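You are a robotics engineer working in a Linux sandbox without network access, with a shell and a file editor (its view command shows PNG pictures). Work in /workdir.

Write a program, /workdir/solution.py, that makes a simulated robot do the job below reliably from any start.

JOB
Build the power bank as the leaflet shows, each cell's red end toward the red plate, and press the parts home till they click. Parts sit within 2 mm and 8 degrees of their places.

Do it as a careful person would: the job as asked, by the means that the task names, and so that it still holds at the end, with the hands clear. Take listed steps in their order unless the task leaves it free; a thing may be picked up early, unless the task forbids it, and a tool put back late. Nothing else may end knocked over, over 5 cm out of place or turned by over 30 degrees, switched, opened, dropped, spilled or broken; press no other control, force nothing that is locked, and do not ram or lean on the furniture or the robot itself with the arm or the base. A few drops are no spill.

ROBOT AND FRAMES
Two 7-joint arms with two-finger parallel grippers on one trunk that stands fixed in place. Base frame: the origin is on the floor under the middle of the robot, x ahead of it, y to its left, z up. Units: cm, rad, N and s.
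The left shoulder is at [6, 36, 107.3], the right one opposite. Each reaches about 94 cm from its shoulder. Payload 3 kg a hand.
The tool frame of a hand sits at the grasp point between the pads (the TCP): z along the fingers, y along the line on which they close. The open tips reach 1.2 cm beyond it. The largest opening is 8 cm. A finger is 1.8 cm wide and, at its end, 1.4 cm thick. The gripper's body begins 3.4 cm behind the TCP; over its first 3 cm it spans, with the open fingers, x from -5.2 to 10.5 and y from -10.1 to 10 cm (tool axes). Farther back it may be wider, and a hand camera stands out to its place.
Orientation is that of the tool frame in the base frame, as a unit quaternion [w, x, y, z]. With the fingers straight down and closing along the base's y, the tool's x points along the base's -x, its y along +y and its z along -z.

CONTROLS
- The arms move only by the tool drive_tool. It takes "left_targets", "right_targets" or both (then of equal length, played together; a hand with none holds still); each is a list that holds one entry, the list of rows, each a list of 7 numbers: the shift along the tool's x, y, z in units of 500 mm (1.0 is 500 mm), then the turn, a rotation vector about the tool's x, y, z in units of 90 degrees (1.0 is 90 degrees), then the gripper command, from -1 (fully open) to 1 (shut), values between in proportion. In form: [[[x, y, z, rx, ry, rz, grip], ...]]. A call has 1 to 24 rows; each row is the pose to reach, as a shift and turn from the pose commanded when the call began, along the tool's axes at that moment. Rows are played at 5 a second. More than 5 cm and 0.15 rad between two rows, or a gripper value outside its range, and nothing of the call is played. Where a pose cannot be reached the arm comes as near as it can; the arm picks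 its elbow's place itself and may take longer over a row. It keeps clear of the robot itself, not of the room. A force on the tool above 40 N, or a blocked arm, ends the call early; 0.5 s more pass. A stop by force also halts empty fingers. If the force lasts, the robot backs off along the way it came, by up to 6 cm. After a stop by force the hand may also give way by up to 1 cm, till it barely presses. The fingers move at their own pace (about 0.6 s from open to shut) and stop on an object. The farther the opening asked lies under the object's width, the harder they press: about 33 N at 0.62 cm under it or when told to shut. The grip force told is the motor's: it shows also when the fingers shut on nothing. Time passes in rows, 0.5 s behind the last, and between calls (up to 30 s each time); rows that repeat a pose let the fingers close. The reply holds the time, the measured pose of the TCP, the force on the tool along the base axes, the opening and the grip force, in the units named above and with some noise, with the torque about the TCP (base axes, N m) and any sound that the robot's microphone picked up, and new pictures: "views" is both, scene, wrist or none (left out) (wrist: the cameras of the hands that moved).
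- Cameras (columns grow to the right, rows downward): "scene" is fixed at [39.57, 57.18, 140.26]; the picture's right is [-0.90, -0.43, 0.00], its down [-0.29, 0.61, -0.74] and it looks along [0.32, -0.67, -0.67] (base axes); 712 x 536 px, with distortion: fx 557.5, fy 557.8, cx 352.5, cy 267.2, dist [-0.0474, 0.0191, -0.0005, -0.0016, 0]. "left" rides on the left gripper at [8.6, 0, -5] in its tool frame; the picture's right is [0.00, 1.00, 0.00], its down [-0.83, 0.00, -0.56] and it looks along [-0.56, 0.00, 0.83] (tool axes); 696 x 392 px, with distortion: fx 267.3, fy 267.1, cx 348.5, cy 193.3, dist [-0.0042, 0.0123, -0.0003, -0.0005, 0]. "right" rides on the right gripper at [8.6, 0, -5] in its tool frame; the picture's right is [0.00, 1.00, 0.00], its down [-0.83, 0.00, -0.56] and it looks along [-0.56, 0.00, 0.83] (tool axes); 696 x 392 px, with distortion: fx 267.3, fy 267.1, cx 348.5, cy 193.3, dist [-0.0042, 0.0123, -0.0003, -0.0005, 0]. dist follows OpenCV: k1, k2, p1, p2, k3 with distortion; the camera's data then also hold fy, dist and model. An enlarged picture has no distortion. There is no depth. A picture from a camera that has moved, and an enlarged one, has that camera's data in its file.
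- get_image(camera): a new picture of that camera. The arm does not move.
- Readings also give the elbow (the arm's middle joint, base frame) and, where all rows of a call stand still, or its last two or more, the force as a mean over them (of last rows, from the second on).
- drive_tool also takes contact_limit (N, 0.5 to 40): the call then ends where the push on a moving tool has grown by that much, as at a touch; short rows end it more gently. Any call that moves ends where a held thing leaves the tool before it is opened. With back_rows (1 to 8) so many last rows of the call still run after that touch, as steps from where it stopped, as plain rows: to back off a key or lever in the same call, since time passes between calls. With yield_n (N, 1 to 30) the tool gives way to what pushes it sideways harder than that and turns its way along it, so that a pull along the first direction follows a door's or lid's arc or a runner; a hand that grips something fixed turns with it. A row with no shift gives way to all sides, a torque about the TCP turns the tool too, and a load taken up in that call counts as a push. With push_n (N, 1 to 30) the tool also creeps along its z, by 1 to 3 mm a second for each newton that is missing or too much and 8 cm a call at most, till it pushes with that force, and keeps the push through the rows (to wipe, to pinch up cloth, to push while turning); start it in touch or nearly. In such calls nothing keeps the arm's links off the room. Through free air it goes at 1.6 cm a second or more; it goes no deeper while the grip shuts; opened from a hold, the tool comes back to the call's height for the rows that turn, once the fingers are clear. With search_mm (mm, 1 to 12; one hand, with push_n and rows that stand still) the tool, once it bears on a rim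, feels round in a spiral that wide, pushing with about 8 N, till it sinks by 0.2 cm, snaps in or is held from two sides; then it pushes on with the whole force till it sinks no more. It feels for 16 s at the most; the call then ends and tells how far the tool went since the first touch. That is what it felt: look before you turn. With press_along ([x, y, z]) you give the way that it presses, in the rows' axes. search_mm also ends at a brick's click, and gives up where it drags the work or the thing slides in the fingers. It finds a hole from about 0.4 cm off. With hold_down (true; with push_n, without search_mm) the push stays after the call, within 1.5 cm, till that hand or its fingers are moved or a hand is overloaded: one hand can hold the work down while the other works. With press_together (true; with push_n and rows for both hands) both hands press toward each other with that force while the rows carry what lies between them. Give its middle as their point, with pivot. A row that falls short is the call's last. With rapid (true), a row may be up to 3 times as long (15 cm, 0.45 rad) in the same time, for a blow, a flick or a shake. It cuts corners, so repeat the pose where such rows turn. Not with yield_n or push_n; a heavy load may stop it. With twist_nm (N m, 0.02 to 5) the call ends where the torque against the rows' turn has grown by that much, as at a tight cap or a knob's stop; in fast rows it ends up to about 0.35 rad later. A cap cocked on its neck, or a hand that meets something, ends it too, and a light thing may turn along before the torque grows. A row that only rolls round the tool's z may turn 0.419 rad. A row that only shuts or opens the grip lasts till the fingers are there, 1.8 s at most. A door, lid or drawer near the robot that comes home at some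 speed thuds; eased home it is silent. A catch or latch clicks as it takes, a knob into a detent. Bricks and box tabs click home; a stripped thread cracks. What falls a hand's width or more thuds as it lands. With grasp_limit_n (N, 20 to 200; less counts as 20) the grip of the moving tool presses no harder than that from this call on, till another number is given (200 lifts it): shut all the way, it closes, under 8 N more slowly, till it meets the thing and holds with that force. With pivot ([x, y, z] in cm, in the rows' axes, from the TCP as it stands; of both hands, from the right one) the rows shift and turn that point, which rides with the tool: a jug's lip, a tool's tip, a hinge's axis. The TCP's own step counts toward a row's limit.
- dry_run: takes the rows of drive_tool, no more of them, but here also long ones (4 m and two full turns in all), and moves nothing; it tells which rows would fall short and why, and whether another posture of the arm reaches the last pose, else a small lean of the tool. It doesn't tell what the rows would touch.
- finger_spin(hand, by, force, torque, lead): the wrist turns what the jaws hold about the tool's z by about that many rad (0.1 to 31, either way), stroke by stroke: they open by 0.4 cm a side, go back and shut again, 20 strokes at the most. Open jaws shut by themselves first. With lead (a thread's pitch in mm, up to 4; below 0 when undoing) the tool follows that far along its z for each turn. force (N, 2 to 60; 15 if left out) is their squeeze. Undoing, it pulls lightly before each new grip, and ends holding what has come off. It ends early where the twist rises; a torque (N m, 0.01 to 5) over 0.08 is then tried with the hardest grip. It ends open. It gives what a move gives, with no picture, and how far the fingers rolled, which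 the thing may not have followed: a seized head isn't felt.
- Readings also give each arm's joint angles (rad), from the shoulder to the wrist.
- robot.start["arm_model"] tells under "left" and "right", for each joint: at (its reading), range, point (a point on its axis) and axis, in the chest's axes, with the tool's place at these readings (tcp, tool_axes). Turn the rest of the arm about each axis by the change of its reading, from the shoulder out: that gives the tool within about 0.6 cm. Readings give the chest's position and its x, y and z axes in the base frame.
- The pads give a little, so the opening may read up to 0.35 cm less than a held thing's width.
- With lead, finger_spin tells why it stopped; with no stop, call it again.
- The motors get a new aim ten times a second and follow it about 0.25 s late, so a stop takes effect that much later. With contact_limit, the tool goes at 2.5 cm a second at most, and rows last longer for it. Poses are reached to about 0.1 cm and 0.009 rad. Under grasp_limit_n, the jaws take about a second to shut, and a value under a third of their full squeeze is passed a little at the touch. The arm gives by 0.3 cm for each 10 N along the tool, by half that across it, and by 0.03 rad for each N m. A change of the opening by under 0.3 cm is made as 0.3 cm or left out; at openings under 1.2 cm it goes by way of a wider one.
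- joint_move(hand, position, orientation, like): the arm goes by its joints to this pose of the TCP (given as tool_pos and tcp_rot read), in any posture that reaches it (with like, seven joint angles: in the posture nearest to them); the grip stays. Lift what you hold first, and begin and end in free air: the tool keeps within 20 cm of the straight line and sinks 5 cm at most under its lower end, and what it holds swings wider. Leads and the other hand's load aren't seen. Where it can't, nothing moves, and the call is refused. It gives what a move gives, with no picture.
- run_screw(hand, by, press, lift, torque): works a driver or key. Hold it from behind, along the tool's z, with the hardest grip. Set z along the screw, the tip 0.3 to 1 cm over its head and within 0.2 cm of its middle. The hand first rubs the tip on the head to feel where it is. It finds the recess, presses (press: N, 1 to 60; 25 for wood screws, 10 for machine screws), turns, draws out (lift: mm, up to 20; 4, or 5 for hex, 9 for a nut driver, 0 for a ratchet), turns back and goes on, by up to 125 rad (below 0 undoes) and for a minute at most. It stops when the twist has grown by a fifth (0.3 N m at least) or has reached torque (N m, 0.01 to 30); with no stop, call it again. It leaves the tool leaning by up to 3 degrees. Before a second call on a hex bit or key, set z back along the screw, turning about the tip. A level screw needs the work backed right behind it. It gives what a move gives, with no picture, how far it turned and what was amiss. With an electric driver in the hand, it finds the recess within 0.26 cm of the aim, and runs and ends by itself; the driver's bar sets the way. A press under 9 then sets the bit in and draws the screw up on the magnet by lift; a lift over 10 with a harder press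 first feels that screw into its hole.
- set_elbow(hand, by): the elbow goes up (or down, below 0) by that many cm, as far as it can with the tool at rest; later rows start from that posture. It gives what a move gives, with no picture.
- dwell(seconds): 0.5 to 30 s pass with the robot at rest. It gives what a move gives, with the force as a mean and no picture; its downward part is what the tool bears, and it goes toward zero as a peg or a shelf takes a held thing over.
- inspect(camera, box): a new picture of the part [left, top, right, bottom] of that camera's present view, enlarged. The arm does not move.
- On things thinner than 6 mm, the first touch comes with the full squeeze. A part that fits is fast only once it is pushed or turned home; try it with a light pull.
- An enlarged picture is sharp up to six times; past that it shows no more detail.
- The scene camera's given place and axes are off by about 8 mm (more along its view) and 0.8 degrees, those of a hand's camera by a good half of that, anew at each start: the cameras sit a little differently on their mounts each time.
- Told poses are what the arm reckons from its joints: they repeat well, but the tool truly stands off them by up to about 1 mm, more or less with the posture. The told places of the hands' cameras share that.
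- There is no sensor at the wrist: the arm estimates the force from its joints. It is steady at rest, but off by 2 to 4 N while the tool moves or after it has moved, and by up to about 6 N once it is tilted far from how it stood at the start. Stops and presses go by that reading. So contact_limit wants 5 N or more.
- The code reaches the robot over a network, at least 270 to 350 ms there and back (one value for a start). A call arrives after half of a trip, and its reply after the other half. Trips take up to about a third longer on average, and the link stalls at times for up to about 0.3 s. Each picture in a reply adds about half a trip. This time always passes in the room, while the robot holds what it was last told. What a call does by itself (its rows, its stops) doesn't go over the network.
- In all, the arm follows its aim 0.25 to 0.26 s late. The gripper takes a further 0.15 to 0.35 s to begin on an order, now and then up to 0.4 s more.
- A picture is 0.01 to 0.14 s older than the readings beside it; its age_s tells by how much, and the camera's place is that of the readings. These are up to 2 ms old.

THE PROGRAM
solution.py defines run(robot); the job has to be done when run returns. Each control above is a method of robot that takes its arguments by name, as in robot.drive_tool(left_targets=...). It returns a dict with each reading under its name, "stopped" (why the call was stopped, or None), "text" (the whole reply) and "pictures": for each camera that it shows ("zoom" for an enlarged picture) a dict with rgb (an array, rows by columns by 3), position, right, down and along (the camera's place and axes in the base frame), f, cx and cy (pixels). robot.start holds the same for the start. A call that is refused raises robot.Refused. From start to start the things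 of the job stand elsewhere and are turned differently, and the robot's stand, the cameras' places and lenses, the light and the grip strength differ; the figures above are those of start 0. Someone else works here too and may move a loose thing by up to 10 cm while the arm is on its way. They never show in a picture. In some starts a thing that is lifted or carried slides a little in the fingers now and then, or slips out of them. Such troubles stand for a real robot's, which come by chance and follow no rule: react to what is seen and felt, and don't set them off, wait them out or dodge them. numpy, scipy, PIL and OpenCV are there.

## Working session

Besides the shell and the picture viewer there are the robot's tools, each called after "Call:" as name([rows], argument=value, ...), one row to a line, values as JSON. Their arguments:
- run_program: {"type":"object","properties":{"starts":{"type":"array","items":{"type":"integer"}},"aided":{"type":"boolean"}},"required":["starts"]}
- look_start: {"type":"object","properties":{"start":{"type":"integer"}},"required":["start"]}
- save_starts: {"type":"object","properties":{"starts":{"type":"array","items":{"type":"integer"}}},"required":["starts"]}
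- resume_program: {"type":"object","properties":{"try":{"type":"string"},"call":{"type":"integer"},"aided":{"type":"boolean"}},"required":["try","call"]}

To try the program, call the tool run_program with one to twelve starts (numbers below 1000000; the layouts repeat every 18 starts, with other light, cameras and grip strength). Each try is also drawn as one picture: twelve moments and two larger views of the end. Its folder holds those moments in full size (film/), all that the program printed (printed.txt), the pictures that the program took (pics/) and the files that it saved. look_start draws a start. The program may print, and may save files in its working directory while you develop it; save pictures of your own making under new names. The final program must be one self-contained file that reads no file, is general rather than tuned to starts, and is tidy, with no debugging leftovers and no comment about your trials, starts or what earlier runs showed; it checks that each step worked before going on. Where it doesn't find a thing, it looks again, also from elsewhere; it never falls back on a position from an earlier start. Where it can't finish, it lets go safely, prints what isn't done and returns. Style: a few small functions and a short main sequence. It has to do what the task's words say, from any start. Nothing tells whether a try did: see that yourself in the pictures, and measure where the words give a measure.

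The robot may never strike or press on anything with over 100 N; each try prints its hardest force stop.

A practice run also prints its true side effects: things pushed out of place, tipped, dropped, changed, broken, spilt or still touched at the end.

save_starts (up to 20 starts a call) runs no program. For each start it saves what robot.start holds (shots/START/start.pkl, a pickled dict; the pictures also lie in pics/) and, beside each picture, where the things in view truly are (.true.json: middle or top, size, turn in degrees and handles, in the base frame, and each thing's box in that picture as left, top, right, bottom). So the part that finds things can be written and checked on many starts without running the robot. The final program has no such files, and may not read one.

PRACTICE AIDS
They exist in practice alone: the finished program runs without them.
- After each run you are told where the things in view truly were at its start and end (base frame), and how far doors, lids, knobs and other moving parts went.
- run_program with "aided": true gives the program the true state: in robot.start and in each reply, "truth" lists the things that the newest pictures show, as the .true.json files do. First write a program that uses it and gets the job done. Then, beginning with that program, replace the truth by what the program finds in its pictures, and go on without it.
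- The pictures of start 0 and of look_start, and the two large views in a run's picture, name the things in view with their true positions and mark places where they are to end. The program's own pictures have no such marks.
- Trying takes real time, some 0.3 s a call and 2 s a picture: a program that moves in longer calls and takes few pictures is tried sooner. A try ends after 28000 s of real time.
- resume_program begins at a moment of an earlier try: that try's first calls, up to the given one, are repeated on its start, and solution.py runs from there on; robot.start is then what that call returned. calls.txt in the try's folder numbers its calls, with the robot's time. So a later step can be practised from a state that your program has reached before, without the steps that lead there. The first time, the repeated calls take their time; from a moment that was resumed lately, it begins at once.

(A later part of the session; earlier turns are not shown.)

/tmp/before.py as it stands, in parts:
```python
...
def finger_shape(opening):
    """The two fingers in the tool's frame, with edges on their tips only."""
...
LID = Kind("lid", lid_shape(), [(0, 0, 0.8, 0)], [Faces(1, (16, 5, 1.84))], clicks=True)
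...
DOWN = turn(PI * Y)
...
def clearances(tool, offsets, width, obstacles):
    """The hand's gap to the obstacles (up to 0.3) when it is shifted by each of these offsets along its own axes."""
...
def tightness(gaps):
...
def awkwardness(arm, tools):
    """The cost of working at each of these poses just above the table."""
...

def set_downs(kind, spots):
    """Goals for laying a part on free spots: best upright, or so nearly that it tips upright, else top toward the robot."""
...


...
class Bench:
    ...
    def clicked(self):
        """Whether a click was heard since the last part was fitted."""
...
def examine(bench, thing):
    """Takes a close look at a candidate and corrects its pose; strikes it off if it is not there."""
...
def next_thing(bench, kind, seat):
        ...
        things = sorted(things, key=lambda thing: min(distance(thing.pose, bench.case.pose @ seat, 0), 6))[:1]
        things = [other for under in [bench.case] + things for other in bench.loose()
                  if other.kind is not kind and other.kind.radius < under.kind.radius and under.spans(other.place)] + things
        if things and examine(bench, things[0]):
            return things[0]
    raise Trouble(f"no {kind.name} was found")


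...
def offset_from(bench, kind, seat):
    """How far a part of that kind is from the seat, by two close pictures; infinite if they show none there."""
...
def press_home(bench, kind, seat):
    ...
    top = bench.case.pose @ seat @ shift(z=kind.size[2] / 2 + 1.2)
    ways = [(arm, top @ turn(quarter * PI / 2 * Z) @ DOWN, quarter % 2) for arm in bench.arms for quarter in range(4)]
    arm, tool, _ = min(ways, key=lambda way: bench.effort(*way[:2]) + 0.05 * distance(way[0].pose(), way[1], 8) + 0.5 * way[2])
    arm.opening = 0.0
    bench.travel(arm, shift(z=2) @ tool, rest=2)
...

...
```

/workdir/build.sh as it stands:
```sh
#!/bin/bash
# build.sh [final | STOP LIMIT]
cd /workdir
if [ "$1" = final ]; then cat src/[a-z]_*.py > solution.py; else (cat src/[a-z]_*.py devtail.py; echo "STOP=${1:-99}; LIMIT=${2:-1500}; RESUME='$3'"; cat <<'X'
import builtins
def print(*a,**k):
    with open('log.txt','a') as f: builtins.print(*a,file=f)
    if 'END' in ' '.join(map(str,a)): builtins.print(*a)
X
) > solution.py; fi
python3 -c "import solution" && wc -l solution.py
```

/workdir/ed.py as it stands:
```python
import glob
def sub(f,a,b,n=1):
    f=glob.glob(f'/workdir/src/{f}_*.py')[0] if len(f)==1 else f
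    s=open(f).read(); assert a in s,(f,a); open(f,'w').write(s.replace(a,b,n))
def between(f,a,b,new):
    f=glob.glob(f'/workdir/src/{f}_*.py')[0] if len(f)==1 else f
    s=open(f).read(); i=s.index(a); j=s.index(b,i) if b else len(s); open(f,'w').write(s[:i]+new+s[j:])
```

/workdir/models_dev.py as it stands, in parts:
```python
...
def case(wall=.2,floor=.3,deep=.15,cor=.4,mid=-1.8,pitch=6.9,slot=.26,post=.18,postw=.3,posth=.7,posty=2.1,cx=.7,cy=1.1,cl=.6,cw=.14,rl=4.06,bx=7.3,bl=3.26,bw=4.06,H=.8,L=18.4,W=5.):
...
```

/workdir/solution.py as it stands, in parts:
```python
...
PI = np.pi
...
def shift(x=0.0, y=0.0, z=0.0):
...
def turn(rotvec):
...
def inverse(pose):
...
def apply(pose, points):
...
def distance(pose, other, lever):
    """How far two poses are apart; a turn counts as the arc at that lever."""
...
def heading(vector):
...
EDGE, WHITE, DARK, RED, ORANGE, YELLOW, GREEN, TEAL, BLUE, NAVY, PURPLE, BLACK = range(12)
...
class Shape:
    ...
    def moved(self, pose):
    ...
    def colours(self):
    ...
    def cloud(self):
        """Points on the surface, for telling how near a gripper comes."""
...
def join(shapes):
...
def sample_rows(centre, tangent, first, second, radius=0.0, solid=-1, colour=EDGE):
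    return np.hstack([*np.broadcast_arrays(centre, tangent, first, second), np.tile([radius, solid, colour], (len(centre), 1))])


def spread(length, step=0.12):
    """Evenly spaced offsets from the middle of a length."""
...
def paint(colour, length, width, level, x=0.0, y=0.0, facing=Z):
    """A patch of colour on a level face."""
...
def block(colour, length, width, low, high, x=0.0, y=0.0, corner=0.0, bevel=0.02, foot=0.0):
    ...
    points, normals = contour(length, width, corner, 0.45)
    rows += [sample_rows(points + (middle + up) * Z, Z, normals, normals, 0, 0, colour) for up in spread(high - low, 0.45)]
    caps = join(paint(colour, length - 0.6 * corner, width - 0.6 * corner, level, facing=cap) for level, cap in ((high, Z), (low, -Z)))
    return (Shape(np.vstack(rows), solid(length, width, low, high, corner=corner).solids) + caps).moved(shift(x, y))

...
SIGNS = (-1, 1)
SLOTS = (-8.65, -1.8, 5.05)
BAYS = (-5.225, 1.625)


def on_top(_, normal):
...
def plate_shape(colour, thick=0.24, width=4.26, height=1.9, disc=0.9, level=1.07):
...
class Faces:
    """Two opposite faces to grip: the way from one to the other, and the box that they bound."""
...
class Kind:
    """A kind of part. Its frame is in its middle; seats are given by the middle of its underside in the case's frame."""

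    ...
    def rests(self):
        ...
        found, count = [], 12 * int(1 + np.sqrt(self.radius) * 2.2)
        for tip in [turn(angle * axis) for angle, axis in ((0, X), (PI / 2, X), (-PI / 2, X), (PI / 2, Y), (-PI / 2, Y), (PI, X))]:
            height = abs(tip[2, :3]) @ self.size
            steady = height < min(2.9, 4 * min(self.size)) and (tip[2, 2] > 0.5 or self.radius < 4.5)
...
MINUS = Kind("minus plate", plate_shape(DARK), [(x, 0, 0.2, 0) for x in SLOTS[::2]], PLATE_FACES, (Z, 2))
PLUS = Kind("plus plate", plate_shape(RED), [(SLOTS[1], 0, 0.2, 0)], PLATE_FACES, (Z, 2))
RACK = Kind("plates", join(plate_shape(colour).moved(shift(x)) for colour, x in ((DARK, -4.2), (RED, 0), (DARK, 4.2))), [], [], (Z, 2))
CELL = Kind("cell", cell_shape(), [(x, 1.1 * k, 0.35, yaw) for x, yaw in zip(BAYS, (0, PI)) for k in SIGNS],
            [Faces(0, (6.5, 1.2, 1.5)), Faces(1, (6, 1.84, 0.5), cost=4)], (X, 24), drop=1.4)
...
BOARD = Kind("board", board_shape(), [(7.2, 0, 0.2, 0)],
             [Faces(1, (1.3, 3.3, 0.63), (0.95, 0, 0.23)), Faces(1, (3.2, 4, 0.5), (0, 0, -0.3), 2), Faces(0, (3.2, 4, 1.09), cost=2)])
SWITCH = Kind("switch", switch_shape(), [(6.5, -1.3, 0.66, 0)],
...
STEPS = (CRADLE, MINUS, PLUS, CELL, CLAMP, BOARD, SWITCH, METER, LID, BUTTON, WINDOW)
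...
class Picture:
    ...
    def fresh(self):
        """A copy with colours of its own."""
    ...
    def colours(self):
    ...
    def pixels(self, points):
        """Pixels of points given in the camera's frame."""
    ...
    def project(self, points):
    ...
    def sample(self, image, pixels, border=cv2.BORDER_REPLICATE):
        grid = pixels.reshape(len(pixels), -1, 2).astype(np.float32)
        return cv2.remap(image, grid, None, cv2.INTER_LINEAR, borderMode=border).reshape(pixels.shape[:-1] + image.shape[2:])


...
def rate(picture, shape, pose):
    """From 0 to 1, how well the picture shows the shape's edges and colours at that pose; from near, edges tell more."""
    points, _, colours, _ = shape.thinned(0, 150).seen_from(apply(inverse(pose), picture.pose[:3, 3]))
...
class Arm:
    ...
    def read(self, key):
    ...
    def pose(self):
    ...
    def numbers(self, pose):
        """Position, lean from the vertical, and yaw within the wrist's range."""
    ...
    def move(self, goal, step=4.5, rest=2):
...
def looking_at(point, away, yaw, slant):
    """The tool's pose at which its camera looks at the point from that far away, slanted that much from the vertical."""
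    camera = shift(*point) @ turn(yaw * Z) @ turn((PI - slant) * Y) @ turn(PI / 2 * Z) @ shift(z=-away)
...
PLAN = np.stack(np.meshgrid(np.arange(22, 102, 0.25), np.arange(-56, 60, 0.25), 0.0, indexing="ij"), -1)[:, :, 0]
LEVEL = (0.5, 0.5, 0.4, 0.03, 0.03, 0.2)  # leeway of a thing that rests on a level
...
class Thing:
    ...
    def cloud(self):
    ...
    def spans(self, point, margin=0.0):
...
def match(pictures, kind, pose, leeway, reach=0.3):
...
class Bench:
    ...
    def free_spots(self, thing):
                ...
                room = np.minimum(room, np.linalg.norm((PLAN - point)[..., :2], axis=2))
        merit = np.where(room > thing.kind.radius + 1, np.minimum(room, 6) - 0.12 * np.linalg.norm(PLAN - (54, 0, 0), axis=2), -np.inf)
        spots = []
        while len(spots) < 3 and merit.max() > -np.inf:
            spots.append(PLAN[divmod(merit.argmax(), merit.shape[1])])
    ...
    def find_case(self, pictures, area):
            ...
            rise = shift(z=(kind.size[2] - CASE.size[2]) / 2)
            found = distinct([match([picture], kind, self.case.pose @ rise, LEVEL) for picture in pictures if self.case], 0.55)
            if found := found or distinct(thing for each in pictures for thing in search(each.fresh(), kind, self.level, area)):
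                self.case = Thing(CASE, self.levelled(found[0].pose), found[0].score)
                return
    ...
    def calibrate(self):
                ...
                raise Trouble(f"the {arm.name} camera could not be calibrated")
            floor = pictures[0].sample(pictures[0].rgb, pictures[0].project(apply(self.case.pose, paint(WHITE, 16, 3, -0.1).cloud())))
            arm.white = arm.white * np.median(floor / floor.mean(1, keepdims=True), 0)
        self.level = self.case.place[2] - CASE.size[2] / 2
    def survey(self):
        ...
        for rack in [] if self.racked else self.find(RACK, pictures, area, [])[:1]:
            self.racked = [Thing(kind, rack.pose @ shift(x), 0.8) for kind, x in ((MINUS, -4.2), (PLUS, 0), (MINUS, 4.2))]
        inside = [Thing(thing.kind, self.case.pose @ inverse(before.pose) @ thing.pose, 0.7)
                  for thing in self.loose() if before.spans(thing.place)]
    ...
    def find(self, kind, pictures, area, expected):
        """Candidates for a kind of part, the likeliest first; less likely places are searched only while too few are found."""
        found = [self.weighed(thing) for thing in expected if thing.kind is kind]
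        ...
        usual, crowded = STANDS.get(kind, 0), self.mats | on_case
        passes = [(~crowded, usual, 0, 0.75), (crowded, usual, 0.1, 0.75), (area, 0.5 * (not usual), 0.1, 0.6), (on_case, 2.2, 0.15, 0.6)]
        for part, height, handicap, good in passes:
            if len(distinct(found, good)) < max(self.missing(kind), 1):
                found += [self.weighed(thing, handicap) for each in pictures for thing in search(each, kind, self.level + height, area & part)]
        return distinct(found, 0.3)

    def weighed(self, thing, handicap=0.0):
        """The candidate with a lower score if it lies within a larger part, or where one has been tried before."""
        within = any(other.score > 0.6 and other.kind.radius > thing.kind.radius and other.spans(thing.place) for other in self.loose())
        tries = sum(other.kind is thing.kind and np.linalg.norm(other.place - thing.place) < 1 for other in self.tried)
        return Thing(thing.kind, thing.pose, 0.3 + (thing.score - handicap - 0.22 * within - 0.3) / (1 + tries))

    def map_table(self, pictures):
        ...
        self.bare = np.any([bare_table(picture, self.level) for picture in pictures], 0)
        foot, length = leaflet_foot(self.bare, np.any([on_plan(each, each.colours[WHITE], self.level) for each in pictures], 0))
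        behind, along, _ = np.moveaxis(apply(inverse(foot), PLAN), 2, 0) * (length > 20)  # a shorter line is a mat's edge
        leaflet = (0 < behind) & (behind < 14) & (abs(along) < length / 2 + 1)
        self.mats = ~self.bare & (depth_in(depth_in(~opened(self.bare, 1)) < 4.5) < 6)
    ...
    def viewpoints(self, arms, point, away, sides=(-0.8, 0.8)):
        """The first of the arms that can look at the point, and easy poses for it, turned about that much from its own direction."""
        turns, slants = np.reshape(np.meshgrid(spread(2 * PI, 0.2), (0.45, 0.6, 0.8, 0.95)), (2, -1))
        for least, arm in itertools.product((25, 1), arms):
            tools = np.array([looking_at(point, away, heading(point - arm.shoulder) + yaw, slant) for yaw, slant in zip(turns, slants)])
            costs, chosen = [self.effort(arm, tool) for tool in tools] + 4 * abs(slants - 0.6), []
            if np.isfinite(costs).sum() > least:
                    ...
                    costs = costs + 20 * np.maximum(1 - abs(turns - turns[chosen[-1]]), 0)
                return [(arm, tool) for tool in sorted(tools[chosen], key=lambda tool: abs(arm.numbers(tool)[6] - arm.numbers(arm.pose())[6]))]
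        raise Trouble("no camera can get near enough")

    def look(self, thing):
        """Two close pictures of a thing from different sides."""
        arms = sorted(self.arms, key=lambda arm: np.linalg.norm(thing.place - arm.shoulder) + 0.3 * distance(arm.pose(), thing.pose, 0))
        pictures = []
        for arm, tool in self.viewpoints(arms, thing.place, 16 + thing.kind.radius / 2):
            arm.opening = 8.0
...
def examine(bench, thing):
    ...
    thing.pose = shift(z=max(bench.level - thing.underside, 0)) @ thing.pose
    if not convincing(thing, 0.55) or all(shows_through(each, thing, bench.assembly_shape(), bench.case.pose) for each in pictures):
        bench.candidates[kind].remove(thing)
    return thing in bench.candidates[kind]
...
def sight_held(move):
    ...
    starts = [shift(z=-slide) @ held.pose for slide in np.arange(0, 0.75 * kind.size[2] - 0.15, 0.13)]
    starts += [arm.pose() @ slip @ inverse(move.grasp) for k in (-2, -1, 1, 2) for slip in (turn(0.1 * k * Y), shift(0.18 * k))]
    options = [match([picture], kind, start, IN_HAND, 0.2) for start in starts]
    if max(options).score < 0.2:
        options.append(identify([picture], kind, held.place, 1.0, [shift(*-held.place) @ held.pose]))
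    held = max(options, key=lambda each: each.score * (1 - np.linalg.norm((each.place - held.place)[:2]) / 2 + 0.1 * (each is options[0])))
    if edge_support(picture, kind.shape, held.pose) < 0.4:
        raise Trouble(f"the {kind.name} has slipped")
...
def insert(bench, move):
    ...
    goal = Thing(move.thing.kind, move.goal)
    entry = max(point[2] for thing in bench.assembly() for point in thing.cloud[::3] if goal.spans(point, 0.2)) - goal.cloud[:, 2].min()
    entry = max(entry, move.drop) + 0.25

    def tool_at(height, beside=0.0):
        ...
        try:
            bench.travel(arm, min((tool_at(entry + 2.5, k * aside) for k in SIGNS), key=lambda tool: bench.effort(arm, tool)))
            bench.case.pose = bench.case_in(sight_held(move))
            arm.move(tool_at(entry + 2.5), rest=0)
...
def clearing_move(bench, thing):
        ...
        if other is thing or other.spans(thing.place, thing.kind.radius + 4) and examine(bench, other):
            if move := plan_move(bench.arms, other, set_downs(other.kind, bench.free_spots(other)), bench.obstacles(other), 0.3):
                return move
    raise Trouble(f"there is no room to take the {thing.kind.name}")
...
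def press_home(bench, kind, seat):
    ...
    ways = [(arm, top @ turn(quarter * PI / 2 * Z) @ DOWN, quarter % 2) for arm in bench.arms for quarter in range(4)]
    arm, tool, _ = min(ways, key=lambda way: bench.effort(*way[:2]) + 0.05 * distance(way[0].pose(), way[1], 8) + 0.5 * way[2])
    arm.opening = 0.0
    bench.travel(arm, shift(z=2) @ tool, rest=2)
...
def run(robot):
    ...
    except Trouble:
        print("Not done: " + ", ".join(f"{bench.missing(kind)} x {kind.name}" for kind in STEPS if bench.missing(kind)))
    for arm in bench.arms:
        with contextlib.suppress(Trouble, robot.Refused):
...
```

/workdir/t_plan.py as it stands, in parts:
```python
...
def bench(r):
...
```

```bash
cd /workdir && cat > e3.py <<'EOF'
from ed import *
sub('a','''    return np.hstack([*np.broadcast_arrays(centre, tangent, first, second), np.tile([radius, solid, colour], (len(centre), 1))])
''','''    vectors = np.broadcast_arrays(centre, tangent, first, second)
    return np.hstack([*vectors, np.tile([radius, solid, colour], (len(centre), 1))])
''')
sub('a','''0, 0, colour) for up in spread(high - low, 0.45)]
''','''0, 0, colour)
             for up in spread(high - low, 0.45)]
''')
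sub('b',"A kind of part. Its frame is in its middle; seats are given by the middle of its underside in the case's frame.","A kind of part, with its frame in its middle. A seat is the middle of its underside in the case, and a yaw.")
sub('b','''        for tip in [turn(angle * axis) for angle, axis in ((0, X), (PI / 2, X), (-PI / 2, X), (PI / 2, Y), (-PI / 2, Y), (PI, X))]:
''','''        for tip in [turn(PI / 2 * quarters) for quarters in (0 * X, X, -X, Y, -Y, 2 * X)]:
''')
sub('b','''(0, 0, -0.3), 2), Faces(0, (3.2, 4, 1.09), cost=2)])''','''(0, 0, -0.3), cost=2),
              Faces(0, (3.2, 4, 1.09), cost=2)])''')
sub('c','''        return cv2.remap(image, grid, None, cv2.INTER_LINEAR, borderMode=border).reshape(pixels.shape[:-1] + image.shape[2:])
''','''        values = cv2.remap(image, grid, None, cv2.INTER_LINEAR, borderMode=border)
        return values.reshape(pixels.shape[:-1] + image.shape[2:])
''')
sub('c',"From 0 to 1, how well the picture shows the shape's edges and colours at that pose; from near, edges tell more.","From 0 to 1, how well the picture shows the shape's edges and colours there; from near, edges tell more.")
sub('d',"The tool's pose at which its camera looks at the point from that far away, slanted that much from the vertical.","The tool's pose at which its camera looks at the point from that far away, with that slant from the vertical.")
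# g
sub('g','''        merit = np.where(room > thing.kind.radius + 1, np.minimum(room, 6) - 0.12 * np.linalg.norm(PLAN - (54, 0, 0), axis=2), -np.inf)
        spots = []
''','''        merit = np.minimum(room, 6) - 0.12 * np.linalg.norm(PLAN - (54, 0, 0), axis=2)
        merit, spots = np.where(room > thing.kind.radius + 1, merit, -np.inf), []
''')
sub('g','''            found = distinct([match([picture], kind, self.case.pose @ rise, LEVEL) for picture in pictures if self.case], 0.55)
            if found := found or distinct(thing for each in pictures for thing in search(each.fresh(), kind, self.level, area)):
''','''            unmoved = (match([each], kind, self.case.pose @ rise, LEVEL) for each in pictures if self.case)
            elsewhere = (thing for each in pictures for thing in search(each.fresh(), kind, self.level, area))
            if found := distinct(unmoved, 0.55) or distinct(elsewhere):
''')
sub('g','''            floor = pictures[0].sample(pictures[0].rgb, pictures[0].project(apply(self.case.pose, paint(WHITE, 16, 3, -0.1).cloud())))
''','''            pixels = pictures[0].project(apply(self.case.pose, paint(WHITE, 16, 3, -0.1).cloud()))
            floor = pictures[0].sample(pictures[0].rgb, pixels)
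''')
sub('g','''            self.racked = [Thing(kind, rack.pose @ shift(x), 0.8) for kind, x in ((MINUS, -4.2), (PLUS, 0), (MINUS, 4.2))]
''','''            self.racked = [Thing(kind, rack.pose @ shift(x), 0.8) for kind, x in zip((MINUS, PLUS, MINUS), RACK_SLOTS)]
''')
sub('b','''BAYS = (-5.225, 1.625)
''','''BAYS = (-5.225, 1.625)
RACK_SLOTS = (-4.2, 0, 4.2)
''')
sub('b','''RACK = Kind("plates", join(plate_shape(colour).moved(shift(x)) for colour, x in ((DARK, -4.2), (RED, 0), (DARK, 4.2))),
''','''RACK = Kind("plates", join(plate_shape(colour).moved(shift(x)) for colour, x in zip((DARK, RED, DARK), RACK_SLOTS)),
''')
sub('g',"Candidates for a kind of part, the likeliest first; less likely places are searched only while too few are found.","Candidates for a kind, the likeliest first; less likely places are searched only while too few are found.")
sub('g','''        passes = [(~crowded, usual, 0, 0.75), (crowded, usual, 0.1, 0.75), (area, 0.5 * (not usual), 0.1, 0.6), (on_case, 2.2, 0.15, 0.6)]
''','''        passes = [(~crowded, usual, 0, 0.75), (crowded, usual, 0.1, 0.75), (area, 0.5 * (not usual), 0.1, 0.6),
                  (on_case, 2.2, 0.15, 0.6)]
''')
sub('g','''                found += [self.weighed(thing, handicap) for each in pictures for thing in search(each, kind, self.level + height, area & part)]
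''','''                found += [self.weighed(thing, handicap) for each in pictures
                          for thing in search(each, kind, self.level + height, area & part)]
''')
sub('g','''        within = any(other.score > 0.6 and other.kind.radius > thing.kind.radius and other.spans(thing.place) for other in self.loose())
''','''        within = any(other.score > 0.6 and other.kind.radius > thing.kind.radius and other.spans(thing.place)
                     for other in self.loose())
''')
sub('g','''        foot, length = leaflet_foot(self.bare, np.any([on_plan(each, each.colours[WHITE], self.level) for each in pictures], 0))
''','''        white = np.any([on_plan(picture, picture.colours[WHITE], self.level) for picture in pictures], 0)
        foot, length = leaflet_foot(self.bare, white)
''')
sub('g','''        behind, along, _ = np.moveaxis(apply(inverse(foot), PLAN), 2, 0) * (length > 20)  # a shorter line is a mat's edge
''','''        behind, along, _ = np.moveaxis(apply(inverse(foot), PLAN), 2, 0) * (length > 20)  # else it is a mat's edge
''')
sub('g',"The first of the arms that can look at the point, and easy poses for it, turned about that much from its own direction.","The first of the arms that can look at the point, with easy poses to do so from about these sides.")
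sub('g','''            tools = np.array([looking_at(point, away, heading(point - arm.shoulder) + yaw, slant) for yaw, slant in zip(turns, slants)])
''','''            yaws = heading(point - arm.shoulder) + turns
            tools = np.array([looking_at(point, away, yaw, slant) for yaw, slant in zip(yaws, slants)])
''')
sub('g','''                return [(arm, tool) for tool in sorted(tools[chosen], key=lambda tool: abs(arm.numbers(tool)[6] - arm.numbers(arm.pose())[6]))]
''','''                yaw = arm.numbers(arm.pose())[6]
                return [(arm, tool) for tool in sorted(tools[chosen], key=lambda tool: abs(arm.numbers(tool)[6] - yaw))]
''')
sub('g','''        arms = sorted(self.arms, key=lambda arm: np.linalg.norm(thing.place - arm.shoulder) + 0.3 * distance(arm.pose(), thing.pose, 0))
''','''        arms = sorted(self.arms, key=lambda arm: np.linalg.norm(thing.place - arm.shoulder)
                      + 0.3 * distance(arm.pose(), thing.pose, 0))
''')
# h
sub('h','''    if not convincing(thing, 0.55) or all(shows_through(each, thing, bench.assembly_shape(), bench.case.pose) for each in pictures):
''','''    phantom = (shows_through(picture, thing, bench.assembly_shape(), bench.case.pose) for picture in pictures)
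    if not convincing(thing, 0.55) or all(phantom):
''')
sub('h','''    starts += [arm.pose() @ slip @ inverse(move.grasp) for k in (-2, -1, 1, 2) for slip in (turn(0.1 * k * Y), shift(0.18 * k))]
''','''    slips = [slip for k in (-2, -1, 1, 2) for slip in (turn(0.1 * k * Y), shift(0.18 * k))]
    starts += [arm.pose() @ slip @ inverse(move.grasp) for slip in slips]
''')
sub('h','''    held = max(options, key=lambda each: each.score * (1 - np.linalg.norm((each.place - held.place)[:2]) / 2 + 0.1 * (each is options[0])))
''','''    priors = [1 - np.linalg.norm((each.place - held.place)[:2]) / 2 + 0.1 * (each is options[0]) for each in options]
    held = options[np.argmax([each.score * prior for each, prior in zip(options, priors)])]
''')
sub('h','''    entry = max(point[2] for thing in bench.assembly() for point in thing.cloud[::3] if goal.spans(point, 0.2)) - goal.cloud[:, 2].min()
    entry = max(entry, move.drop) + 0.25
''','''    rim = max(point[2] for thing in bench.assembly() for point in thing.cloud[::3] if goal.spans(point, 0.2))
    entry = max(rim - goal.cloud[:, 2].min(), move.drop) + 0.25
''')
sub('h','''            bench.travel(arm, min((tool_at(entry + 2.5, k * aside) for k in SIGNS), key=lambda tool: bench.effort(arm, tool)))
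''','''            lookouts = [tool_at(entry + 2.5, k * aside) for k in SIGNS]
            bench.travel(arm, min(lookouts, key=lambda tool: bench.effort(arm, tool)))
''')
sub('h','''            if move := plan_move(bench.arms, other, set_downs(other.kind, bench.free_spots(other)), bench.obstacles(other), 0.3):
''','''            goals = set_downs(other.kind, bench.free_spots(other))
            if move := plan_move(bench.arms, other, goals, bench.obstacles(other), 0.3):
''')
sub('h','''    arm, tool, _ = min(ways, key=lambda way: bench.effort(*way[:2]) + 0.05 * distance(way[0].pose(), way[1], 8) + 0.5 * way[2])
''','''    costs = [bench.effort(arm, tool) + 0.05 * distance(arm.pose(), tool, 8) + 0.5 * across for arm, tool, across in ways]
    arm, tool, _ = ways[np.argmin(costs)]
''')
sub('h','''        print("Not done: " + ", ".join(f"{bench.missing(kind)} x {kind.name}" for kind in STEPS if bench.missing(kind)))
''','''        left_over = [f"{bench.missing(kind)} x {kind.name}" for kind in STEPS if bench.missing(kind)]
        print(f"Not done; still to be fitted: {', '.join(left_over)}.")
''')
EOF
python3 e3.py; awk 'length>120{print FILENAME":"FNR": "$0}' src/*.py; ./build.sh final; python3 - <<'EOF'
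import ast,re
s=open('/workdir/solution.py').read()
t=ast.parse(s)
names=set()
for n in ast.walk(t):
    if isinstance(n,(ast.FunctionDef,ast.ClassDef)): names.add(n.name)
    if isinstance(n,ast.Name) and isinstance(n.ctx,ast.Store): names.add(n.id)
    if isinstance(n,ast.Attribute) and isinstance(n.ctx,ast.Store): names.add(n.attr)
    if isinstance(n,ast.arg): names.add(n.arg)
print([n for n in names if len(re.findall(r'\b'+n+r'\b',s))<2])
# unused locals / args
for f in ast.walk(t):
    if isinstance(f,ast.FunctionDef):
        st={n.id for n in ast.walk(f) if isinstance(n,ast.Name) and isinstance(n.ctx,ast.Store)}|{a.arg for a in f.args.args}
        ld={n.id for n in ast.walk(f) if isinstance(n,ast.Name) and isinstance(n.ctx,ast.Load)}
        if st-ld-{'_','self'}: print(f.name,st-ld)
EOF
```

```text
src/f_plan.py:88:         costs = awkwardness(arm, thing.pose @ np.array([pose for _, _, pose in ways])) + 0.02 * distance(arm.pose(), thing.pose, 0)
src/f_plan.py:103:             picks[number] = offsets, poorness + tightness(clearances(thing.pose @ pose, offsets, width, np.vstack([obstacles, own])))
src/f_plan.py:117:     leans = [(0, 0)] + [(cost, k * steps * PI / 24) for k in SIGNS for cost, steps in ((8, 1), (18, 2)) if kind in (MINUS, PLUS)]
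src/f_plan.py:118:     return [(cost, pose @ twin @ shift(z=-0.6) @ turn(lean * Y) @ shift(z=0.6)) for twin in kind.twins for cost, lean in leans]
src/f_plan.py:122:     """Goals for laying a part on free spots: best upright, or so nearly that it tips upright, else top toward the robot."""
src/h_work.py:37:                   if other.kind is not kind and other.kind.radius < under.kind.radius and under.spans(other.place)] + things
src/h_work.py:197:     costs = [bench.effort(arm, tool) + 0.05 * distance(arm.pose(), tool, 8) + 0.5 * across for arm, tool, across in ways]
src/h_work.py:210:     if kind.clicks and not bench.clicked() and offset_from(bench, kind, shift(z=0.08) @ seat) > (0.3 if kind is LID else 0.2):
1590 solution.py
['__add__', '__lt__', 'run']
```

```bash
cd /workdir && cat > e4.py <<'EOF'
from ed import *
sub('f','''        costs = awkwardness(arm, thing.pose @ np.array([pose for _, _, pose in ways])) + 0.02 * distance(arm.pose(), thing.pose, 0)
''','''        costs = awkwardness(arm, thing.pose @ np.array([pose for _, _, pose in ways]))
        costs += 0.02 * distance(arm.pose(), thing.pose, 0)
''')
sub('f','''            picks[number] = offsets, poorness + tightness(clearances(thing.pose @ pose, offsets, width, np.vstack([obstacles, own])))
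''','''            gaps = clearances(thing.pose @ pose, offsets, width, np.vstack([obstacles, own]))
            picks[number] = offsets, poorness + tightness(gaps)
''')
between('f','    leans = [(0, 0)] + [(cost, k * steps','def set_downs','''    leans = [(0, 0)]
    if kind in (MINUS, PLUS):
        leans += [(cost, k * steps * PI / 24) for k in SIGNS for cost, steps in ((8, 1), (18, 2))]
    return [(cost, pose @ twin @ shift(z=-0.6) @ turn(lean * Y) @ shift(z=0.6))
            for twin in kind.twins for cost, lean in leans]


''')
sub('f',"Goals for laying a part on free spots: best upright, or so nearly that it tips upright, else top toward the robot.","Goals for laying a part on free spots: upright, or so nearly that it tips upright, else top to the robot.")
sub('h','''        things = [other for under in [bench.case] + things for other in bench.loose()
                  if other.kind is not kind and other.kind.radius < under.kind.radius and under.spans(other.place)] + things
        if things and examine(bench, things[0]):
            return things[0]
''','''        strays = [other for under in [bench.case] + things for other in bench.loose()
                  if other.kind is not kind and other.kind.radius < under.kind.radius and under.spans(other.place)]
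        for thing in (strays + things)[:1]:
            if examine(bench, thing):
                return thing
''')
sub('h','''    ways = [(arm, top @ turn(quarter * PI / 2 * Z) @ DOWN, quarter % 2) for arm in bench.arms for quarter in range(4)]
    costs = [bench.effort(arm, tool) + 0.05 * distance(arm.pose(), tool, 8) + 0.5 * across for arm, tool, across in ways]
''','''    ways = [(arm, top @ turn(k * PI / 2 * Z) @ DOWN, k % 2 / 2) for arm in bench.arms for k in range(4)]
    costs = [bench.effort(arm, tool) + 0.05 * distance(arm.pose(), tool, 8) + cost for arm, tool, cost in ways]
''')
sub('h','''    if kind.clicks and not bench.clicked() and offset_from(bench, kind, shift(z=0.08) @ seat) > (0.3 if kind is LID else 0.2):
''','''    tolerance = 0.3 if kind is LID else 0.2
    if kind.clicks and not bench.clicked() and offset_from(bench, kind, shift(z=0.08) @ seat) > tolerance:
''')
EOF
python3 e4.py; awk 'length>120{print FILENAME":"FNR": "$0}' src/*.py; ./build.sh final; cp /tmp/before.py /tmp/before_mod.py; python3 - <<'EOF'
import sys; sys.path[:0]=['/tmp','/workdir']
import before_mod as A, solution as B, numpy as np
for a,b in zip(A.STEPS+(A.CASE,A.RACK),B.STEPS+(B.CASE,B.RACK)):
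    assert np.allclose(a.shape.samples,b.shape.samples) and np.allclose(a.rests,b.rests) and all(np.allclose(p,q) for p,q in zip(a.shape.solids,b.shape.solids)),a.name
    assert [vars(f) for f in a.faces]==[vars(f) for f in b.faces]
assert np.allclose(A.finger_shape(2).samples,B.finger_shape(2).samples); print('same')
EOF
./build.sh 99 4500
```

```text
1597 solution.py
same
1730 solution.py
```

Call:
run_program(starts=[148,144,145,146,147,149,150,151])

```text
start 148: the program ran to its end; ended at 1839 s after 754 calls; force stops 0; side effects: none; picture: runs/030_start148/film.png
truly, at the start (base frame, cm): power bank case middle [56.2, 4.3, 74.4], turned 3.0 degrees; minus plate middle [57.3, 22.3, 75.4], turned -86.0 degrees; plus plate middle [57.7, 18.1, 75.4], turned -86.0 degrees; minus plate middle [58.0, 13.9, 75.4], turned -86.0 degrees; cell cradle middle [52.7, -7.2, 74.6], turned -114.0 degrees; lithium cell middle [31.3, 20.1, 75.2], turned 43.0 degrees; lithium cell middle [54.8, 32.5, 74.9], turned 94.0 degrees; cell cradle middle [43.7, -12.4, 74.6], turned -61.0 degrees; lithium cell middle [36.5, 12.6, 75.3], turned 3.0 degrees; lithium cell middle [52.0, 23.4, 75.3], turned -73.0 degrees; control board middle [48.4, -21.3, 75.7], turned -83.0 degrees; cell clamp middle [39.9, -5.1, 74.6], turned -24.0 degrees; cell clamp middle [59.6, -6.5, 74.6], turned 43.0 degrees; charge meter middle [64.6, -7.1, 74.7], turned 97.0 degrees; switch block middle [43.4, 3.7, 74.5], turned 84.0 degrees; power bank lid middle [36.8, -19.3, 74.9], turned -83.0 degrees
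truly, at the end (base frame, cm): power bank case middle [56.3, 4.2, 74.4], turned 3.0 degrees; minus plate middle [61.4, 4.5, 75.2], turned 3.0 degrees; plus plate middle [54.5, 4.0, 75.2], turned -177.0 degrees; minus plate middle [47.7, 3.6, 75.2], turned -177.0 degrees; cell cradle middle [51.1, 3.9, 74.8], turned -177.0 degrees; lithium cell middle [51.1, 2.8, 75.3], turned 3.0 degrees; lithium cell middle [58.1, 3.2, 75.3], turned -176.0 degrees; cell clamp middle [51.1, 3.9, 75.9], turned -176.0 degrees; charge meter middle [62.8, 5.2, 75.5], turned 5.0 degrees; power bank lid middle [56.3, 4.2, 75.8], turned 4.0 degrees; meter window middle [62.8, 5.3, 76.7], turned -175.0 degrees; button cap middle [62.9, 3.1, 76.8], turned -112.0 degrees; small phone battery middle [56.2, 51.3, 75.4], turned -85.0 degrees; phone loudspeaker middle [63.6, 52.8, 75.3], turned -85.0 degrees; teal parts mat middle [66.3, 50.8, 74.6], turned -85.0 degrees; black parts mat middle [54.4, -22.5, 74.6], turned -83.0 degrees
[1839|2160] END fitted 17 MB 443

start 144: the program ran to its end; ended at 1815 s after 752 calls; force stops 0; side effects: none; picture: runs/030_start144/film.png
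truly, at the start (base frame, cm): power bank case middle [68.9, -12.4, 75.4], turned -95.0 degrees; minus plate middle [79.3, 13.7, 76.3], turned -96.0 degrees; plus plate middle [78.9, 9.6, 76.3], turned -96.0 degrees; minus plate middle [78.4, 5.4, 76.3], turned -96.0 degrees; cell cradle middle [80.3, -15.5, 75.5], turned 29.0 degrees; lithium cell middle [60.9, 25.6, 75.9], turned -127.0 degrees; lithium cell middle [53.8, 2.7, 75.9], turned 166.0 degrees; cell cradle middle [60.3, -14.8, 75.5], turned -79.0 degrees; lithium cell middle [88.8, 11.8, 75.9], turned 21.0 degrees; lithium cell middle [62.3, -2.2, 75.9], turned 29.0 degrees; control board middle [68.5, -27.6, 76.6], turned -98.0 degrees; cell clamp middle [85.8, -5.2, 75.5], turned 86.0 degrees; cell clamp middle [79.5, -3.6, 75.5], turned -156.0 degrees; charge meter middle [84.3, -33.5, 75.9], turned -8.0 degrees; switch block middle [82.4, -37.1, 75.9], turned -114.0 degrees; power bank lid middle [50.6, -21.0, 75.9], turned -108.0 degrees
truly, at the end (base frame, cm): power bank case middle [68.8, -12.0, 75.4], turned -94.0 degrees; minus plate middle [68.4, -17.0, 76.1], turned -94.0 degrees; plus plate middle [69.0, -10.2, 76.1], turned -94.0 degrees; minus plate middle [69.4, -3.3, 76.1], turned -94.0 degrees; cell cradle middle [68.7, -13.6, 75.7], turned 86.0 degrees; lithium cell middle [67.7, -13.5, 76.2], turned 86.0 degrees; lithium cell middle [70.3, -6.9, 76.2], turned -94.0 degrees; cell cradle middle [69.2, -6.8, 75.7], turned -94.0 degrees; lithium cell middle [69.8, -13.6, 76.2], turned 86.0 degrees; lithium cell middle [68.1, -6.8, 76.2], turned -94.0 degrees; cell clamp middle [68.7, -13.6, 76.8], turned 86.0 degrees; cell clamp middle [69.2, -6.8, 76.8], turned -94.0 degrees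; charge meter middle [68.9, -18.5, 76.4], turned 87.0 degrees; power bank lid middle [68.8, -12.0, 76.7], turned -94.0 degrees; meter window middle [69.0, -18.5, 77.6], turned -93.0 degrees; button cap middle [66.8, -18.3, 77.7], turned -43.0 degrees
[1815|2137] END fitted 17 MB 400

start 145: the program ran to its end; ended at 1962 s after 805 calls; force stops 0; side effects: none; picture: runs/030_start145/film.png
truly, at the start (base frame, cm): power bank case middle [69.6, -3.8, 74.6], turned -92.0 degrees; minus plate middle [79.2, 20.3, 75.6], turned -96.0 degrees; plus plate middle [78.8, 16.2, 75.6], turned -96.0 degrees; minus plate middle [78.3, 12.0, 75.6], turned -96.0 degrees; cell cradle middle [60.8, -0.3, 74.7], turned -16.0 degrees; lithium cell middle [77.1, 0.7, 75.1], turned -78.0 degrees; lithium cell middle [80.7, 32.5, 75.1], turned -105.0 degrees; cell cradle middle [53.5, -0.7, 74.7], turned 177.0 degrees; lithium cell middle [56.3, 29.4, 75.1], turned 18.0 degrees; lithium cell middle [65.3, 28.8, 75.1], turned -99.0 degrees; control board middle [61.9, -19.0, 75.9], turned -93.0 degrees; cell clamp middle [84.9, 8.6, 74.8], turned 179.0 degrees; cell clamp middle [79.4, -10.9, 74.8], turned 14.0 degrees; charge meter middle [51.2, 6.5, 74.9], turned -176.0 degrees; switch block middle [62.0, -6.2, 74.7], turned 85.0 degrees; power bank lid middle [49.4, -17.8, 75.1], turned 89.0 degrees
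truly, at the end (base frame, cm): power bank case middle [69.9, -3.8, 74.6], turned -90.0 degrees; minus plate middle [69.9, -8.9, 75.4], turned -90.0 degrees; plus plate middle [69.9, -2.0, 75.4], turned -90.0 degrees; minus plate middle [69.9, 4.8, 75.4], turned -90.0 degrees; cell cradle middle [69.9, 1.4, 74.9], turned -90.0 degrees; lithium cell middle [68.9, 1.4, 75.5], turned -90.0 degrees; lithium cell middle [71.0, -5.5, 75.5], turned 90.0 degrees; cell cradle middle [69.9, -5.4, 74.9], turned 90.0 degrees; lithium cell middle [71.0, 1.4, 75.5], turned -90.0 degrees; lithium cell middle [68.8, -5.4, 75.5], turned 90.0 degrees; control board middle [69.9, -11.0, 75.0], turned -90.0 degrees; cell clamp middle [69.9, -5.4, 76.0], turned 90.0 degrees; cell clamp middle [69.9, 1.4, 76.0], turned 89.0 degrees; charge meter middle [70.5, -10.3, 75.7], turned -88.0 degrees; switch block middle [68.6, -10.3, 75.7], turned -91.0 degrees; power bank lid middle [69.9, -3.8, 75.9], turned -90.0 degrees
[1962|2270] END fitted 17 MB 464

start 146: the program ran to its end; ended at 1871 s after 751 calls; force stops 0; side effects: none; picture: runs/030_start146/film.png
truly, at the start (base frame, cm): power bank case middle [59.7, -0.3, 75.1], turned 103.0 degrees; minus plate middle [68.5, 24.0, 76.1], turned -84.0 degrees; plus plate middle [68.9, 19.8, 76.1], turned -84.0 degrees; minus plate middle [69.3, 15.7, 76.1], turned -84.0 degrees; cell cradle middle [77.4, -3.0, 75.3], turned -75.0 degrees; lithium cell middle [49.3, 33.1, 75.7], turned 72.0 degrees; lithium cell middle [61.2, 31.9, 75.7], turned -41.0 degrees; cell cradle middle [51.5, 1.8, 75.3], turned 6.0 degrees; lithium cell middle [60.7, 24.6, 76.1], turned -25.0 degrees; lithium cell middle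 [47.9, 9.0, 75.9], turned 63.0 degrees; control board middle [60.1, -18.9, 76.4], turned -83.0 degrees; cell clamp middle [77.2, 7.6, 75.3], turned 21.0 degrees; cell clamp middle [70.4, -0.5, 75.3], turned -147.0 degrees; charge meter middle [67.5, -6.1, 75.4], turned 13.0 degrees; switch block middle [79.0, -23.6, 75.2], turned -165.0 degrees; power bank lid middle [49.4, -13.9, 75.7], turned -75.0 degrees
truly, at the end (base frame, cm): power bank case middle [59.6, -0.5, 75.1], turned 104.0 degrees; minus plate middle [58.4, 4.4, 75.9], turned -75.0 degrees; plus plate middle [60.1, -2.2, 75.9], turned 104.0 degrees; minus plate middle [61.7, -8.9, 75.9], turned 104.0 degrees; cell cradle middle [59.2, 1.1, 75.5], turned -75.0 degrees; lithium cell middle [58.2, 0.8, 76.0], turned -75.0 degrees; lithium cell middle [62.0, -5.3, 76.0], turned 105.0 degrees; cell cradle middle [60.9, -5.6, 75.5], turned 104.0 degrees; lithium cell middle [60.3, 1.3, 76.0], turned -75.0 degrees; lithium cell middle [59.9, -5.8, 76.0], turned 104.0 degrees; control board middle [57.9, 6.5, 75.5], turned 104.0 degrees; cell clamp middle [59.2, 1.1, 76.6], turned -72.0 degrees; cell clamp middle [60.9, -5.6, 76.6], turned -75.0 degrees; charge meter middle [57.5, 5.6, 76.2], turned 105.0 degrees; switch block middle [59.3, 6.1, 76.2], turned 104.0 degrees; power bank lid middle [59.6, -0.5, 76.5], turned 104.0 degrees
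[1871|2226] END fitted 17 MB 442

start 147: the program ran to its end; ended at 1725 s after 715 calls; force stops 0; side effects: none; picture: runs/030_start147/film.png
truly, at the start (base frame, cm): power bank case middle [55.4, 0.7, 75.0], turned -109.0 degrees; minus plate middle [64.7, 26.4, 75.9], turned -95.0 degrees; plus plate middle [64.4, 22.2, 75.9], turned -95.0 degrees; minus plate middle [64.1, 18.0, 75.9], turned -95.0 degrees; cell cradle middle [77.8, 27.2, 75.1], turned 158.0 degrees; lithium cell middle [42.6, 29.8, 75.9], turned 100.0 degrees; lithium cell middle [48.1, 14.6, 75.7], turned 75.0 degrees; cell cradle middle [45.4, 5.7, 75.1], turned 45.0 degrees; lithium cell middle [63.8, 33.5, 75.5], turned 25.0 degrees; lithium cell middle [68.0, 7.2, 75.5], turned 86.0 degrees; control board middle [48.1, -15.1, 76.2], turned -95.0 degrees; cell clamp middle [57.3, 35.8, 75.1], turned -6.0 degrees; cell clamp middle [64.6, -4.2, 75.1], turned -74.0 degrees; charge meter middle [63.7, -17.3, 75.6], turned 8.0 degrees; switch block middle [60.6, -23.6, 75.5], turned 178.0 degrees; power bank lid middle [39.4, -11.1, 75.5], turned -91.0 degrees
truly, at the end (base frame, cm): power bank case middle [55.3, 0.9, 75.0], turned -109.0 degrees; minus plate middle [53.6, -3.9, 75.7], turned -109.0 degrees; plus plate middle [55.8, 2.6, 75.7], turned -109.0 degrees; minus plate middle [58.1, 9.1, 75.7], turned -109.0 degrees; cell cradle middle [54.7, -0.6, 75.3], turned 71.0 degrees; lithium cell middle [58.0, 5.5, 75.8], turned -109.0 degrees; cell cradle middle [57.0, 5.8, 75.3], turned 71.0 degrees; lithium cell middle [53.7, -0.3, 75.8], turned 71.0 degrees; lithium cell middle [55.8, -0.9, 75.8], turned 71.0 degrees; cell clamp middle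 [54.8, -0.6, 76.4], turned -109.0 degrees; cell clamp middle [57.0, 5.8, 76.4], turned -108.0 degrees; power bank lid middle [55.3, 0.9, 76.3], turned -109.0 degrees; meter window middle [53.9, -5.5, 77.3], turned 71.0 degrees; button cap middle [51.8, -4.8, 77.3], turned -81.0 degrees; cell board middle [53.9, 23.1, 75.1], turned -94.0 degrees
[1725|2038] END fitted 17 MB 404

start 149: the program ran to its end; ended at 1746 s after 723 calls; force stops 0; side effects: none; picture: runs/030_start149/film.png
truly, at the start (base frame, cm): power bank case middle [62.3, 3.0, 74.5], turned -86.0 degrees; minus plate middle [68.0, 26.9, 75.5], turned -87.0 degrees; plus plate middle [68.2, 22.8, 75.5], turned -87.0 degrees; minus plate middle [68.5, 18.6, 75.5], turned -87.0 degrees; cell cradle middle [52.3, 3.4, 74.6], turned -35.0 degrees; lithium cell middle [72.6, 11.9, 75.0], turned 49.0 degrees; lithium cell middle [55.1, 17.2, 75.4], turned -32.0 degrees; cell cradle middle [54.7, -6.2, 74.6], turned -32.0 degrees; lithium cell middle [66.2, 37.2, 75.0], turned -53.0 degrees; lithium cell middle [48.4, 28.0, 75.4], turned 109.0 degrees; control board middle [60.6, -14.1, 75.8], turned -83.0 degrees; cell clamp middle [75.2, -4.7, 74.7], turned 105.0 degrees; cell clamp middle [69.7, 3.5, 74.7], turned 49.0 degrees; charge meter middle [59.9, -8.5, 74.8], turned 78.0 degrees; switch block middle [76.1, 3.2, 74.6], turned -79.0 degrees; power bank lid middle [46.4, -16.0, 75.0], turned -87.0 degrees
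truly, at the end (base frame, cm): power bank case middle [62.3, 2.8, 74.5], turned -87.0 degrees; minus plate middle [62.6, -2.2, 75.3], turned -87.0 degrees; plus plate middle [62.2, 4.6, 75.3], turned -87.0 degrees; minus plate middle [61.8, 11.5, 75.3], turned -87.0 degrees; cell cradle middle [62.4, 1.2, 74.8], turned -87.0 degrees; lithium cell middle [60.9, 8.1, 75.4], turned -87.0 degrees; lithium cell middle [63.5, 1.3, 75.4], turned 93.0 degrees; cell cradle middle [62.0, 8.1, 74.8], turned -87.0 degrees; lithium cell middle [61.4, 1.2, 75.4], turned 93.0 degrees; lithium cell middle [63.1, 8.1, 75.4], turned -87.0 degrees; control board middle [62.7, -4.4, 74.9], turned -87.0 degrees; cell clamp middle [62.4, 1.2, 75.9], turned 93.0 degrees; cell clamp middle [62.0, 8.0, 75.9], turned 92.0 degrees; charge meter middle [63.2, -3.6, 75.6], turned 91.0 degrees; switch block middle [61.3, -3.7, 75.6], turned 93.0 degrees; power bank lid middle [62.3, 2.8, 75.8], turned -87.0 degrees
[1746|2033] END fitted 17 MB 404

start 150: the program ran to its end; ended at 1842 s after 784 calls; force stops 0; side effects: none; picture: runs/030_start150/film.png
truly, at the start (base frame, cm): power bank case middle [58.9, 1.7, 74.0], turned -89.0 degrees; minus plate middle [67.7, 26.1, 75.0], turned -86.0 degrees; plus plate middle [68.0, 21.9, 75.0], turned -86.0 degrees; minus plate middle [68.2, 17.7, 75.0], turned -86.0 degrees; cell cradle middle [46.6, 6.0, 74.2], turned -90.0 degrees; lithium cell middle [44.5, 26.2, 75.0], turned 96.0 degrees; lithium cell middle [57.1, 36.7, 74.6], turned -15.0 degrees; cell cradle middle [70.2, 8.5, 74.2], turned 167.0 degrees; lithium cell middle [67.6, 36.8, 74.6], turned 6.0 degrees; lithium cell middle [53.6, 30.8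, 74.6], turned -31.0 degrees; control board middle [57.9, -14.3, 75.3], turned -88.0 degrees; cell clamp middle [71.3, -2.0, 74.2], turned 96.0 degrees; cell clamp middle [66.9, 2.8, 74.2], turned -90.0 degrees; charge meter middle [71.2, -3.8, 74.7], turned -83.0 degrees; switch block middle [52.6, 6.4, 74.1], turned 6.0 degrees; power bank lid middle [46.3, -12.7, 74.6], turned -80.0 degrees
truly, at the end (base frame, cm): power bank case middle [59.2, 2.0, 74.0], turned -86.0 degrees; minus plate middle [59.5, -3.1, 74.8], turned -86.0 degrees; plus plate middle [59.1, 3.7, 74.8], turned -86.0 degrees; minus plate middle [58.6, 10.6, 74.8], turned -86.0 degrees; cell cradle middle [59.3, 0.3, 74.4], turned -86.0 degrees; lithium cell middle [57.7, 7.1, 74.9], turned -86.0 degrees; lithium cell middle [60.4, 0.3, 74.9], turned 95.0 degrees; cell cradle middle [58.8, 7.2, 74.4], turned 93.0 degrees; lithium cell middle [58.2, 0.2, 74.9], turned 94.0 degrees; lithium cell middle [59.9, 7.3, 74.9], turned -87.0 degrees; control board middle [59.7, -5.2, 74.4], turned -86.0 degrees; cell clamp middle [58.8, 7.2, 75.5], turned 93.0 degrees; cell clamp middle [59.3, 0.3, 75.5], turned -87.0 degrees; charge meter middle [60.2, -4.5, 75.1], turned -87.0 degrees; switch block middle [58.3, -4.6, 75.1], turned 94.0 degrees; power bank lid middle [59.2, 2.0, 75.4], turned -87.0 degrees
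[1842|2142] END fitted 17 MB 429

start 151: the program ran to its end; ended at 1697 s after 710 calls; force stops 1, the hardest at 40 N; side effects: none; picture: runs/030_start151/film.png
truly, at the start (base frame, cm): power bank case middle [60.5, -6.1, 74.5], turned -95.0 degrees; minus plate middle [67.5, 18.1, 75.4], turned -92.0 degrees; plus plate middle [67.4, 13.9, 75.4], turned -92.0 degrees; minus plate middle [67.3, 9.8, 75.4], turned -92.0 degrees; cell cradle middle [51.2, -1.4, 74.6], turned 83.0 degrees; lithium cell middle [63.9, 24.6, 75.0], turned -150.0 degrees; lithium cell middle [70.4, 1.1, 75.0], turned 147.0 degrees; cell cradle middle [67.5, -6.5, 74.6], turned -110.0 degrees; lithium cell middle [56.5, 25.5, 75.0], turned 4.0 degrees; lithium cell middle [47.6, 14.8, 75.4], turned 153.0 degrees; control board middle [55.5, -23.1, 75.7], turned -100.0 degrees; cell clamp middle [74.0, -9.0, 74.6], turned 95.0 degrees; cell clamp middle [74.5, -15.8, 74.6], turned 158.0 degrees; charge meter middle [56.5, -1.1, 74.7], turned -91.0 degrees; switch block middle [58.2, -30.5, 75.0], turned -29.0 degrees; power bank lid middle [45.2, -14.7, 75.0], turned -82.0 degrees
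truly, at the end (base frame, cm): power bank case middle [60.1, -6.4, 74.5], turned -96.0 degrees; minus plate middle [59.6, -11.4, 75.2], turned -96.0 degrees; plus plate middle [60.3, -4.6, 75.2], turned -96.0 degrees; minus plate middle [61.1, 2.2, 75.2], turned -96.0 degrees; cell cradle middle [60.7, -1.2, 74.8], turned 84.0 degrees; lithium cell middle [58.9, -7.9, 75.3], turned 83.0 degrees; lithium cell middle [61.8, -1.3, 75.3], turned -95.0 degrees; cell cradle middle [59.9, -8.1, 74.8], turned -97.0 degrees; lithium cell middle [59.6, -1.1, 75.3], turned -96.0 degrees; lithium cell middle [61.0, -8.2, 75.3], turned 83.0 degrees; control board middle [59.3, -13.6, 74.8], turned -96.0 degrees; cell clamp middle [60.7, -1.2, 75.9], turned 84.0 degrees; cell clamp middle [60.0, -8.0, 75.9], turned -97.0 degrees; charge meter middle [60.0, -13.0, 75.6], turned 83.0 degrees; switch block middle [58.1, -12.8, 75.6], turned -94.0 degrees; power bank lid middle [60.1, -6.4, 75.8], turned -96.0 degrees
[1697|1999] END fitted 17 MB 423
```

```bash
cd /workdir && python3 an.py 030_ | cut -c1-260 | grep -v ': >[a-z.0-9]*; $'; ls runs/030_start148/film | head -20
```

```text
030_start144 
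  plus4#207: lower@.33; lower@.26; 
  mete13#575: >met.00; >met.97; 
  wind16#714: [1815|2137] END fitted 17 MB 400
030_start145 
  crad1#96: pick p24 s.01 d.2; !!cradle is not where it was; 
  plus4#243: lower@.26; 
  swit12#550: >swi.97; seated p118 s.85 d.06 r12; lower@.24; 
  wind16#762: [1962|2270] END fitted 17 MB 464
030_start146 
  minu2#130: OFFSET .17 p[35]; 
  butt15#645: OFFSET .27 p[142]; OFFSET .27 p[146]; 
  wind16#713: track p160 s.49 d.0; seated p161 s.68 d.08 r7; [1871|2226] END fitted 17 MB 442
030_start147 
  swit12#480: >swi.00; >swi.92; held p112 d.26 r0 e9.00; 
  wind16#679: [1725|2038] END fitted 17 MB 404
030_start148 
  clam10#410: lower@.25; lower@.23; lower@.22; 
  mete13#543: >met.00; >met.97; !!left arm was stopped: stopped in row 11 (left hand): held thing left tool; ; 
  wind16#714: seated p157 s.36 d.09 r1; seated p159 s.38 d.03 r1; [1839|2160] END fitted 17 MB 443
030_start149 
  minu3#165: lower@.5; 
  swit12#491: >swi.00; >swi.97; 
  wind16#686: [1746|2033] END fitted 17 MB 404
030_start150 
  plus4#200: lower@.58; 
  mete13#539: >met.00; >met.97; 
  wind16#679: !!window is not in hand; 
  wind16#716: examine p155 s.07 d.2; !!no window was found; 
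  wind16#745: pick@.5; [1842|2142] END fitted 17 MB 429
030_start151 
  mete13#536: >met.00; >met.97; 
  wind16#673: pick p150 s.45 d.0; [1697|1999] END fitted 17 MB 423
00_0s.png
01_51s.png
02_113s.png
03_167s.png
04_268s.png
05_417s.png
06_643s.png
07_836s.png
08_1030s.png
09_1207s.png
10_1493s.png
11_1839s.png
```

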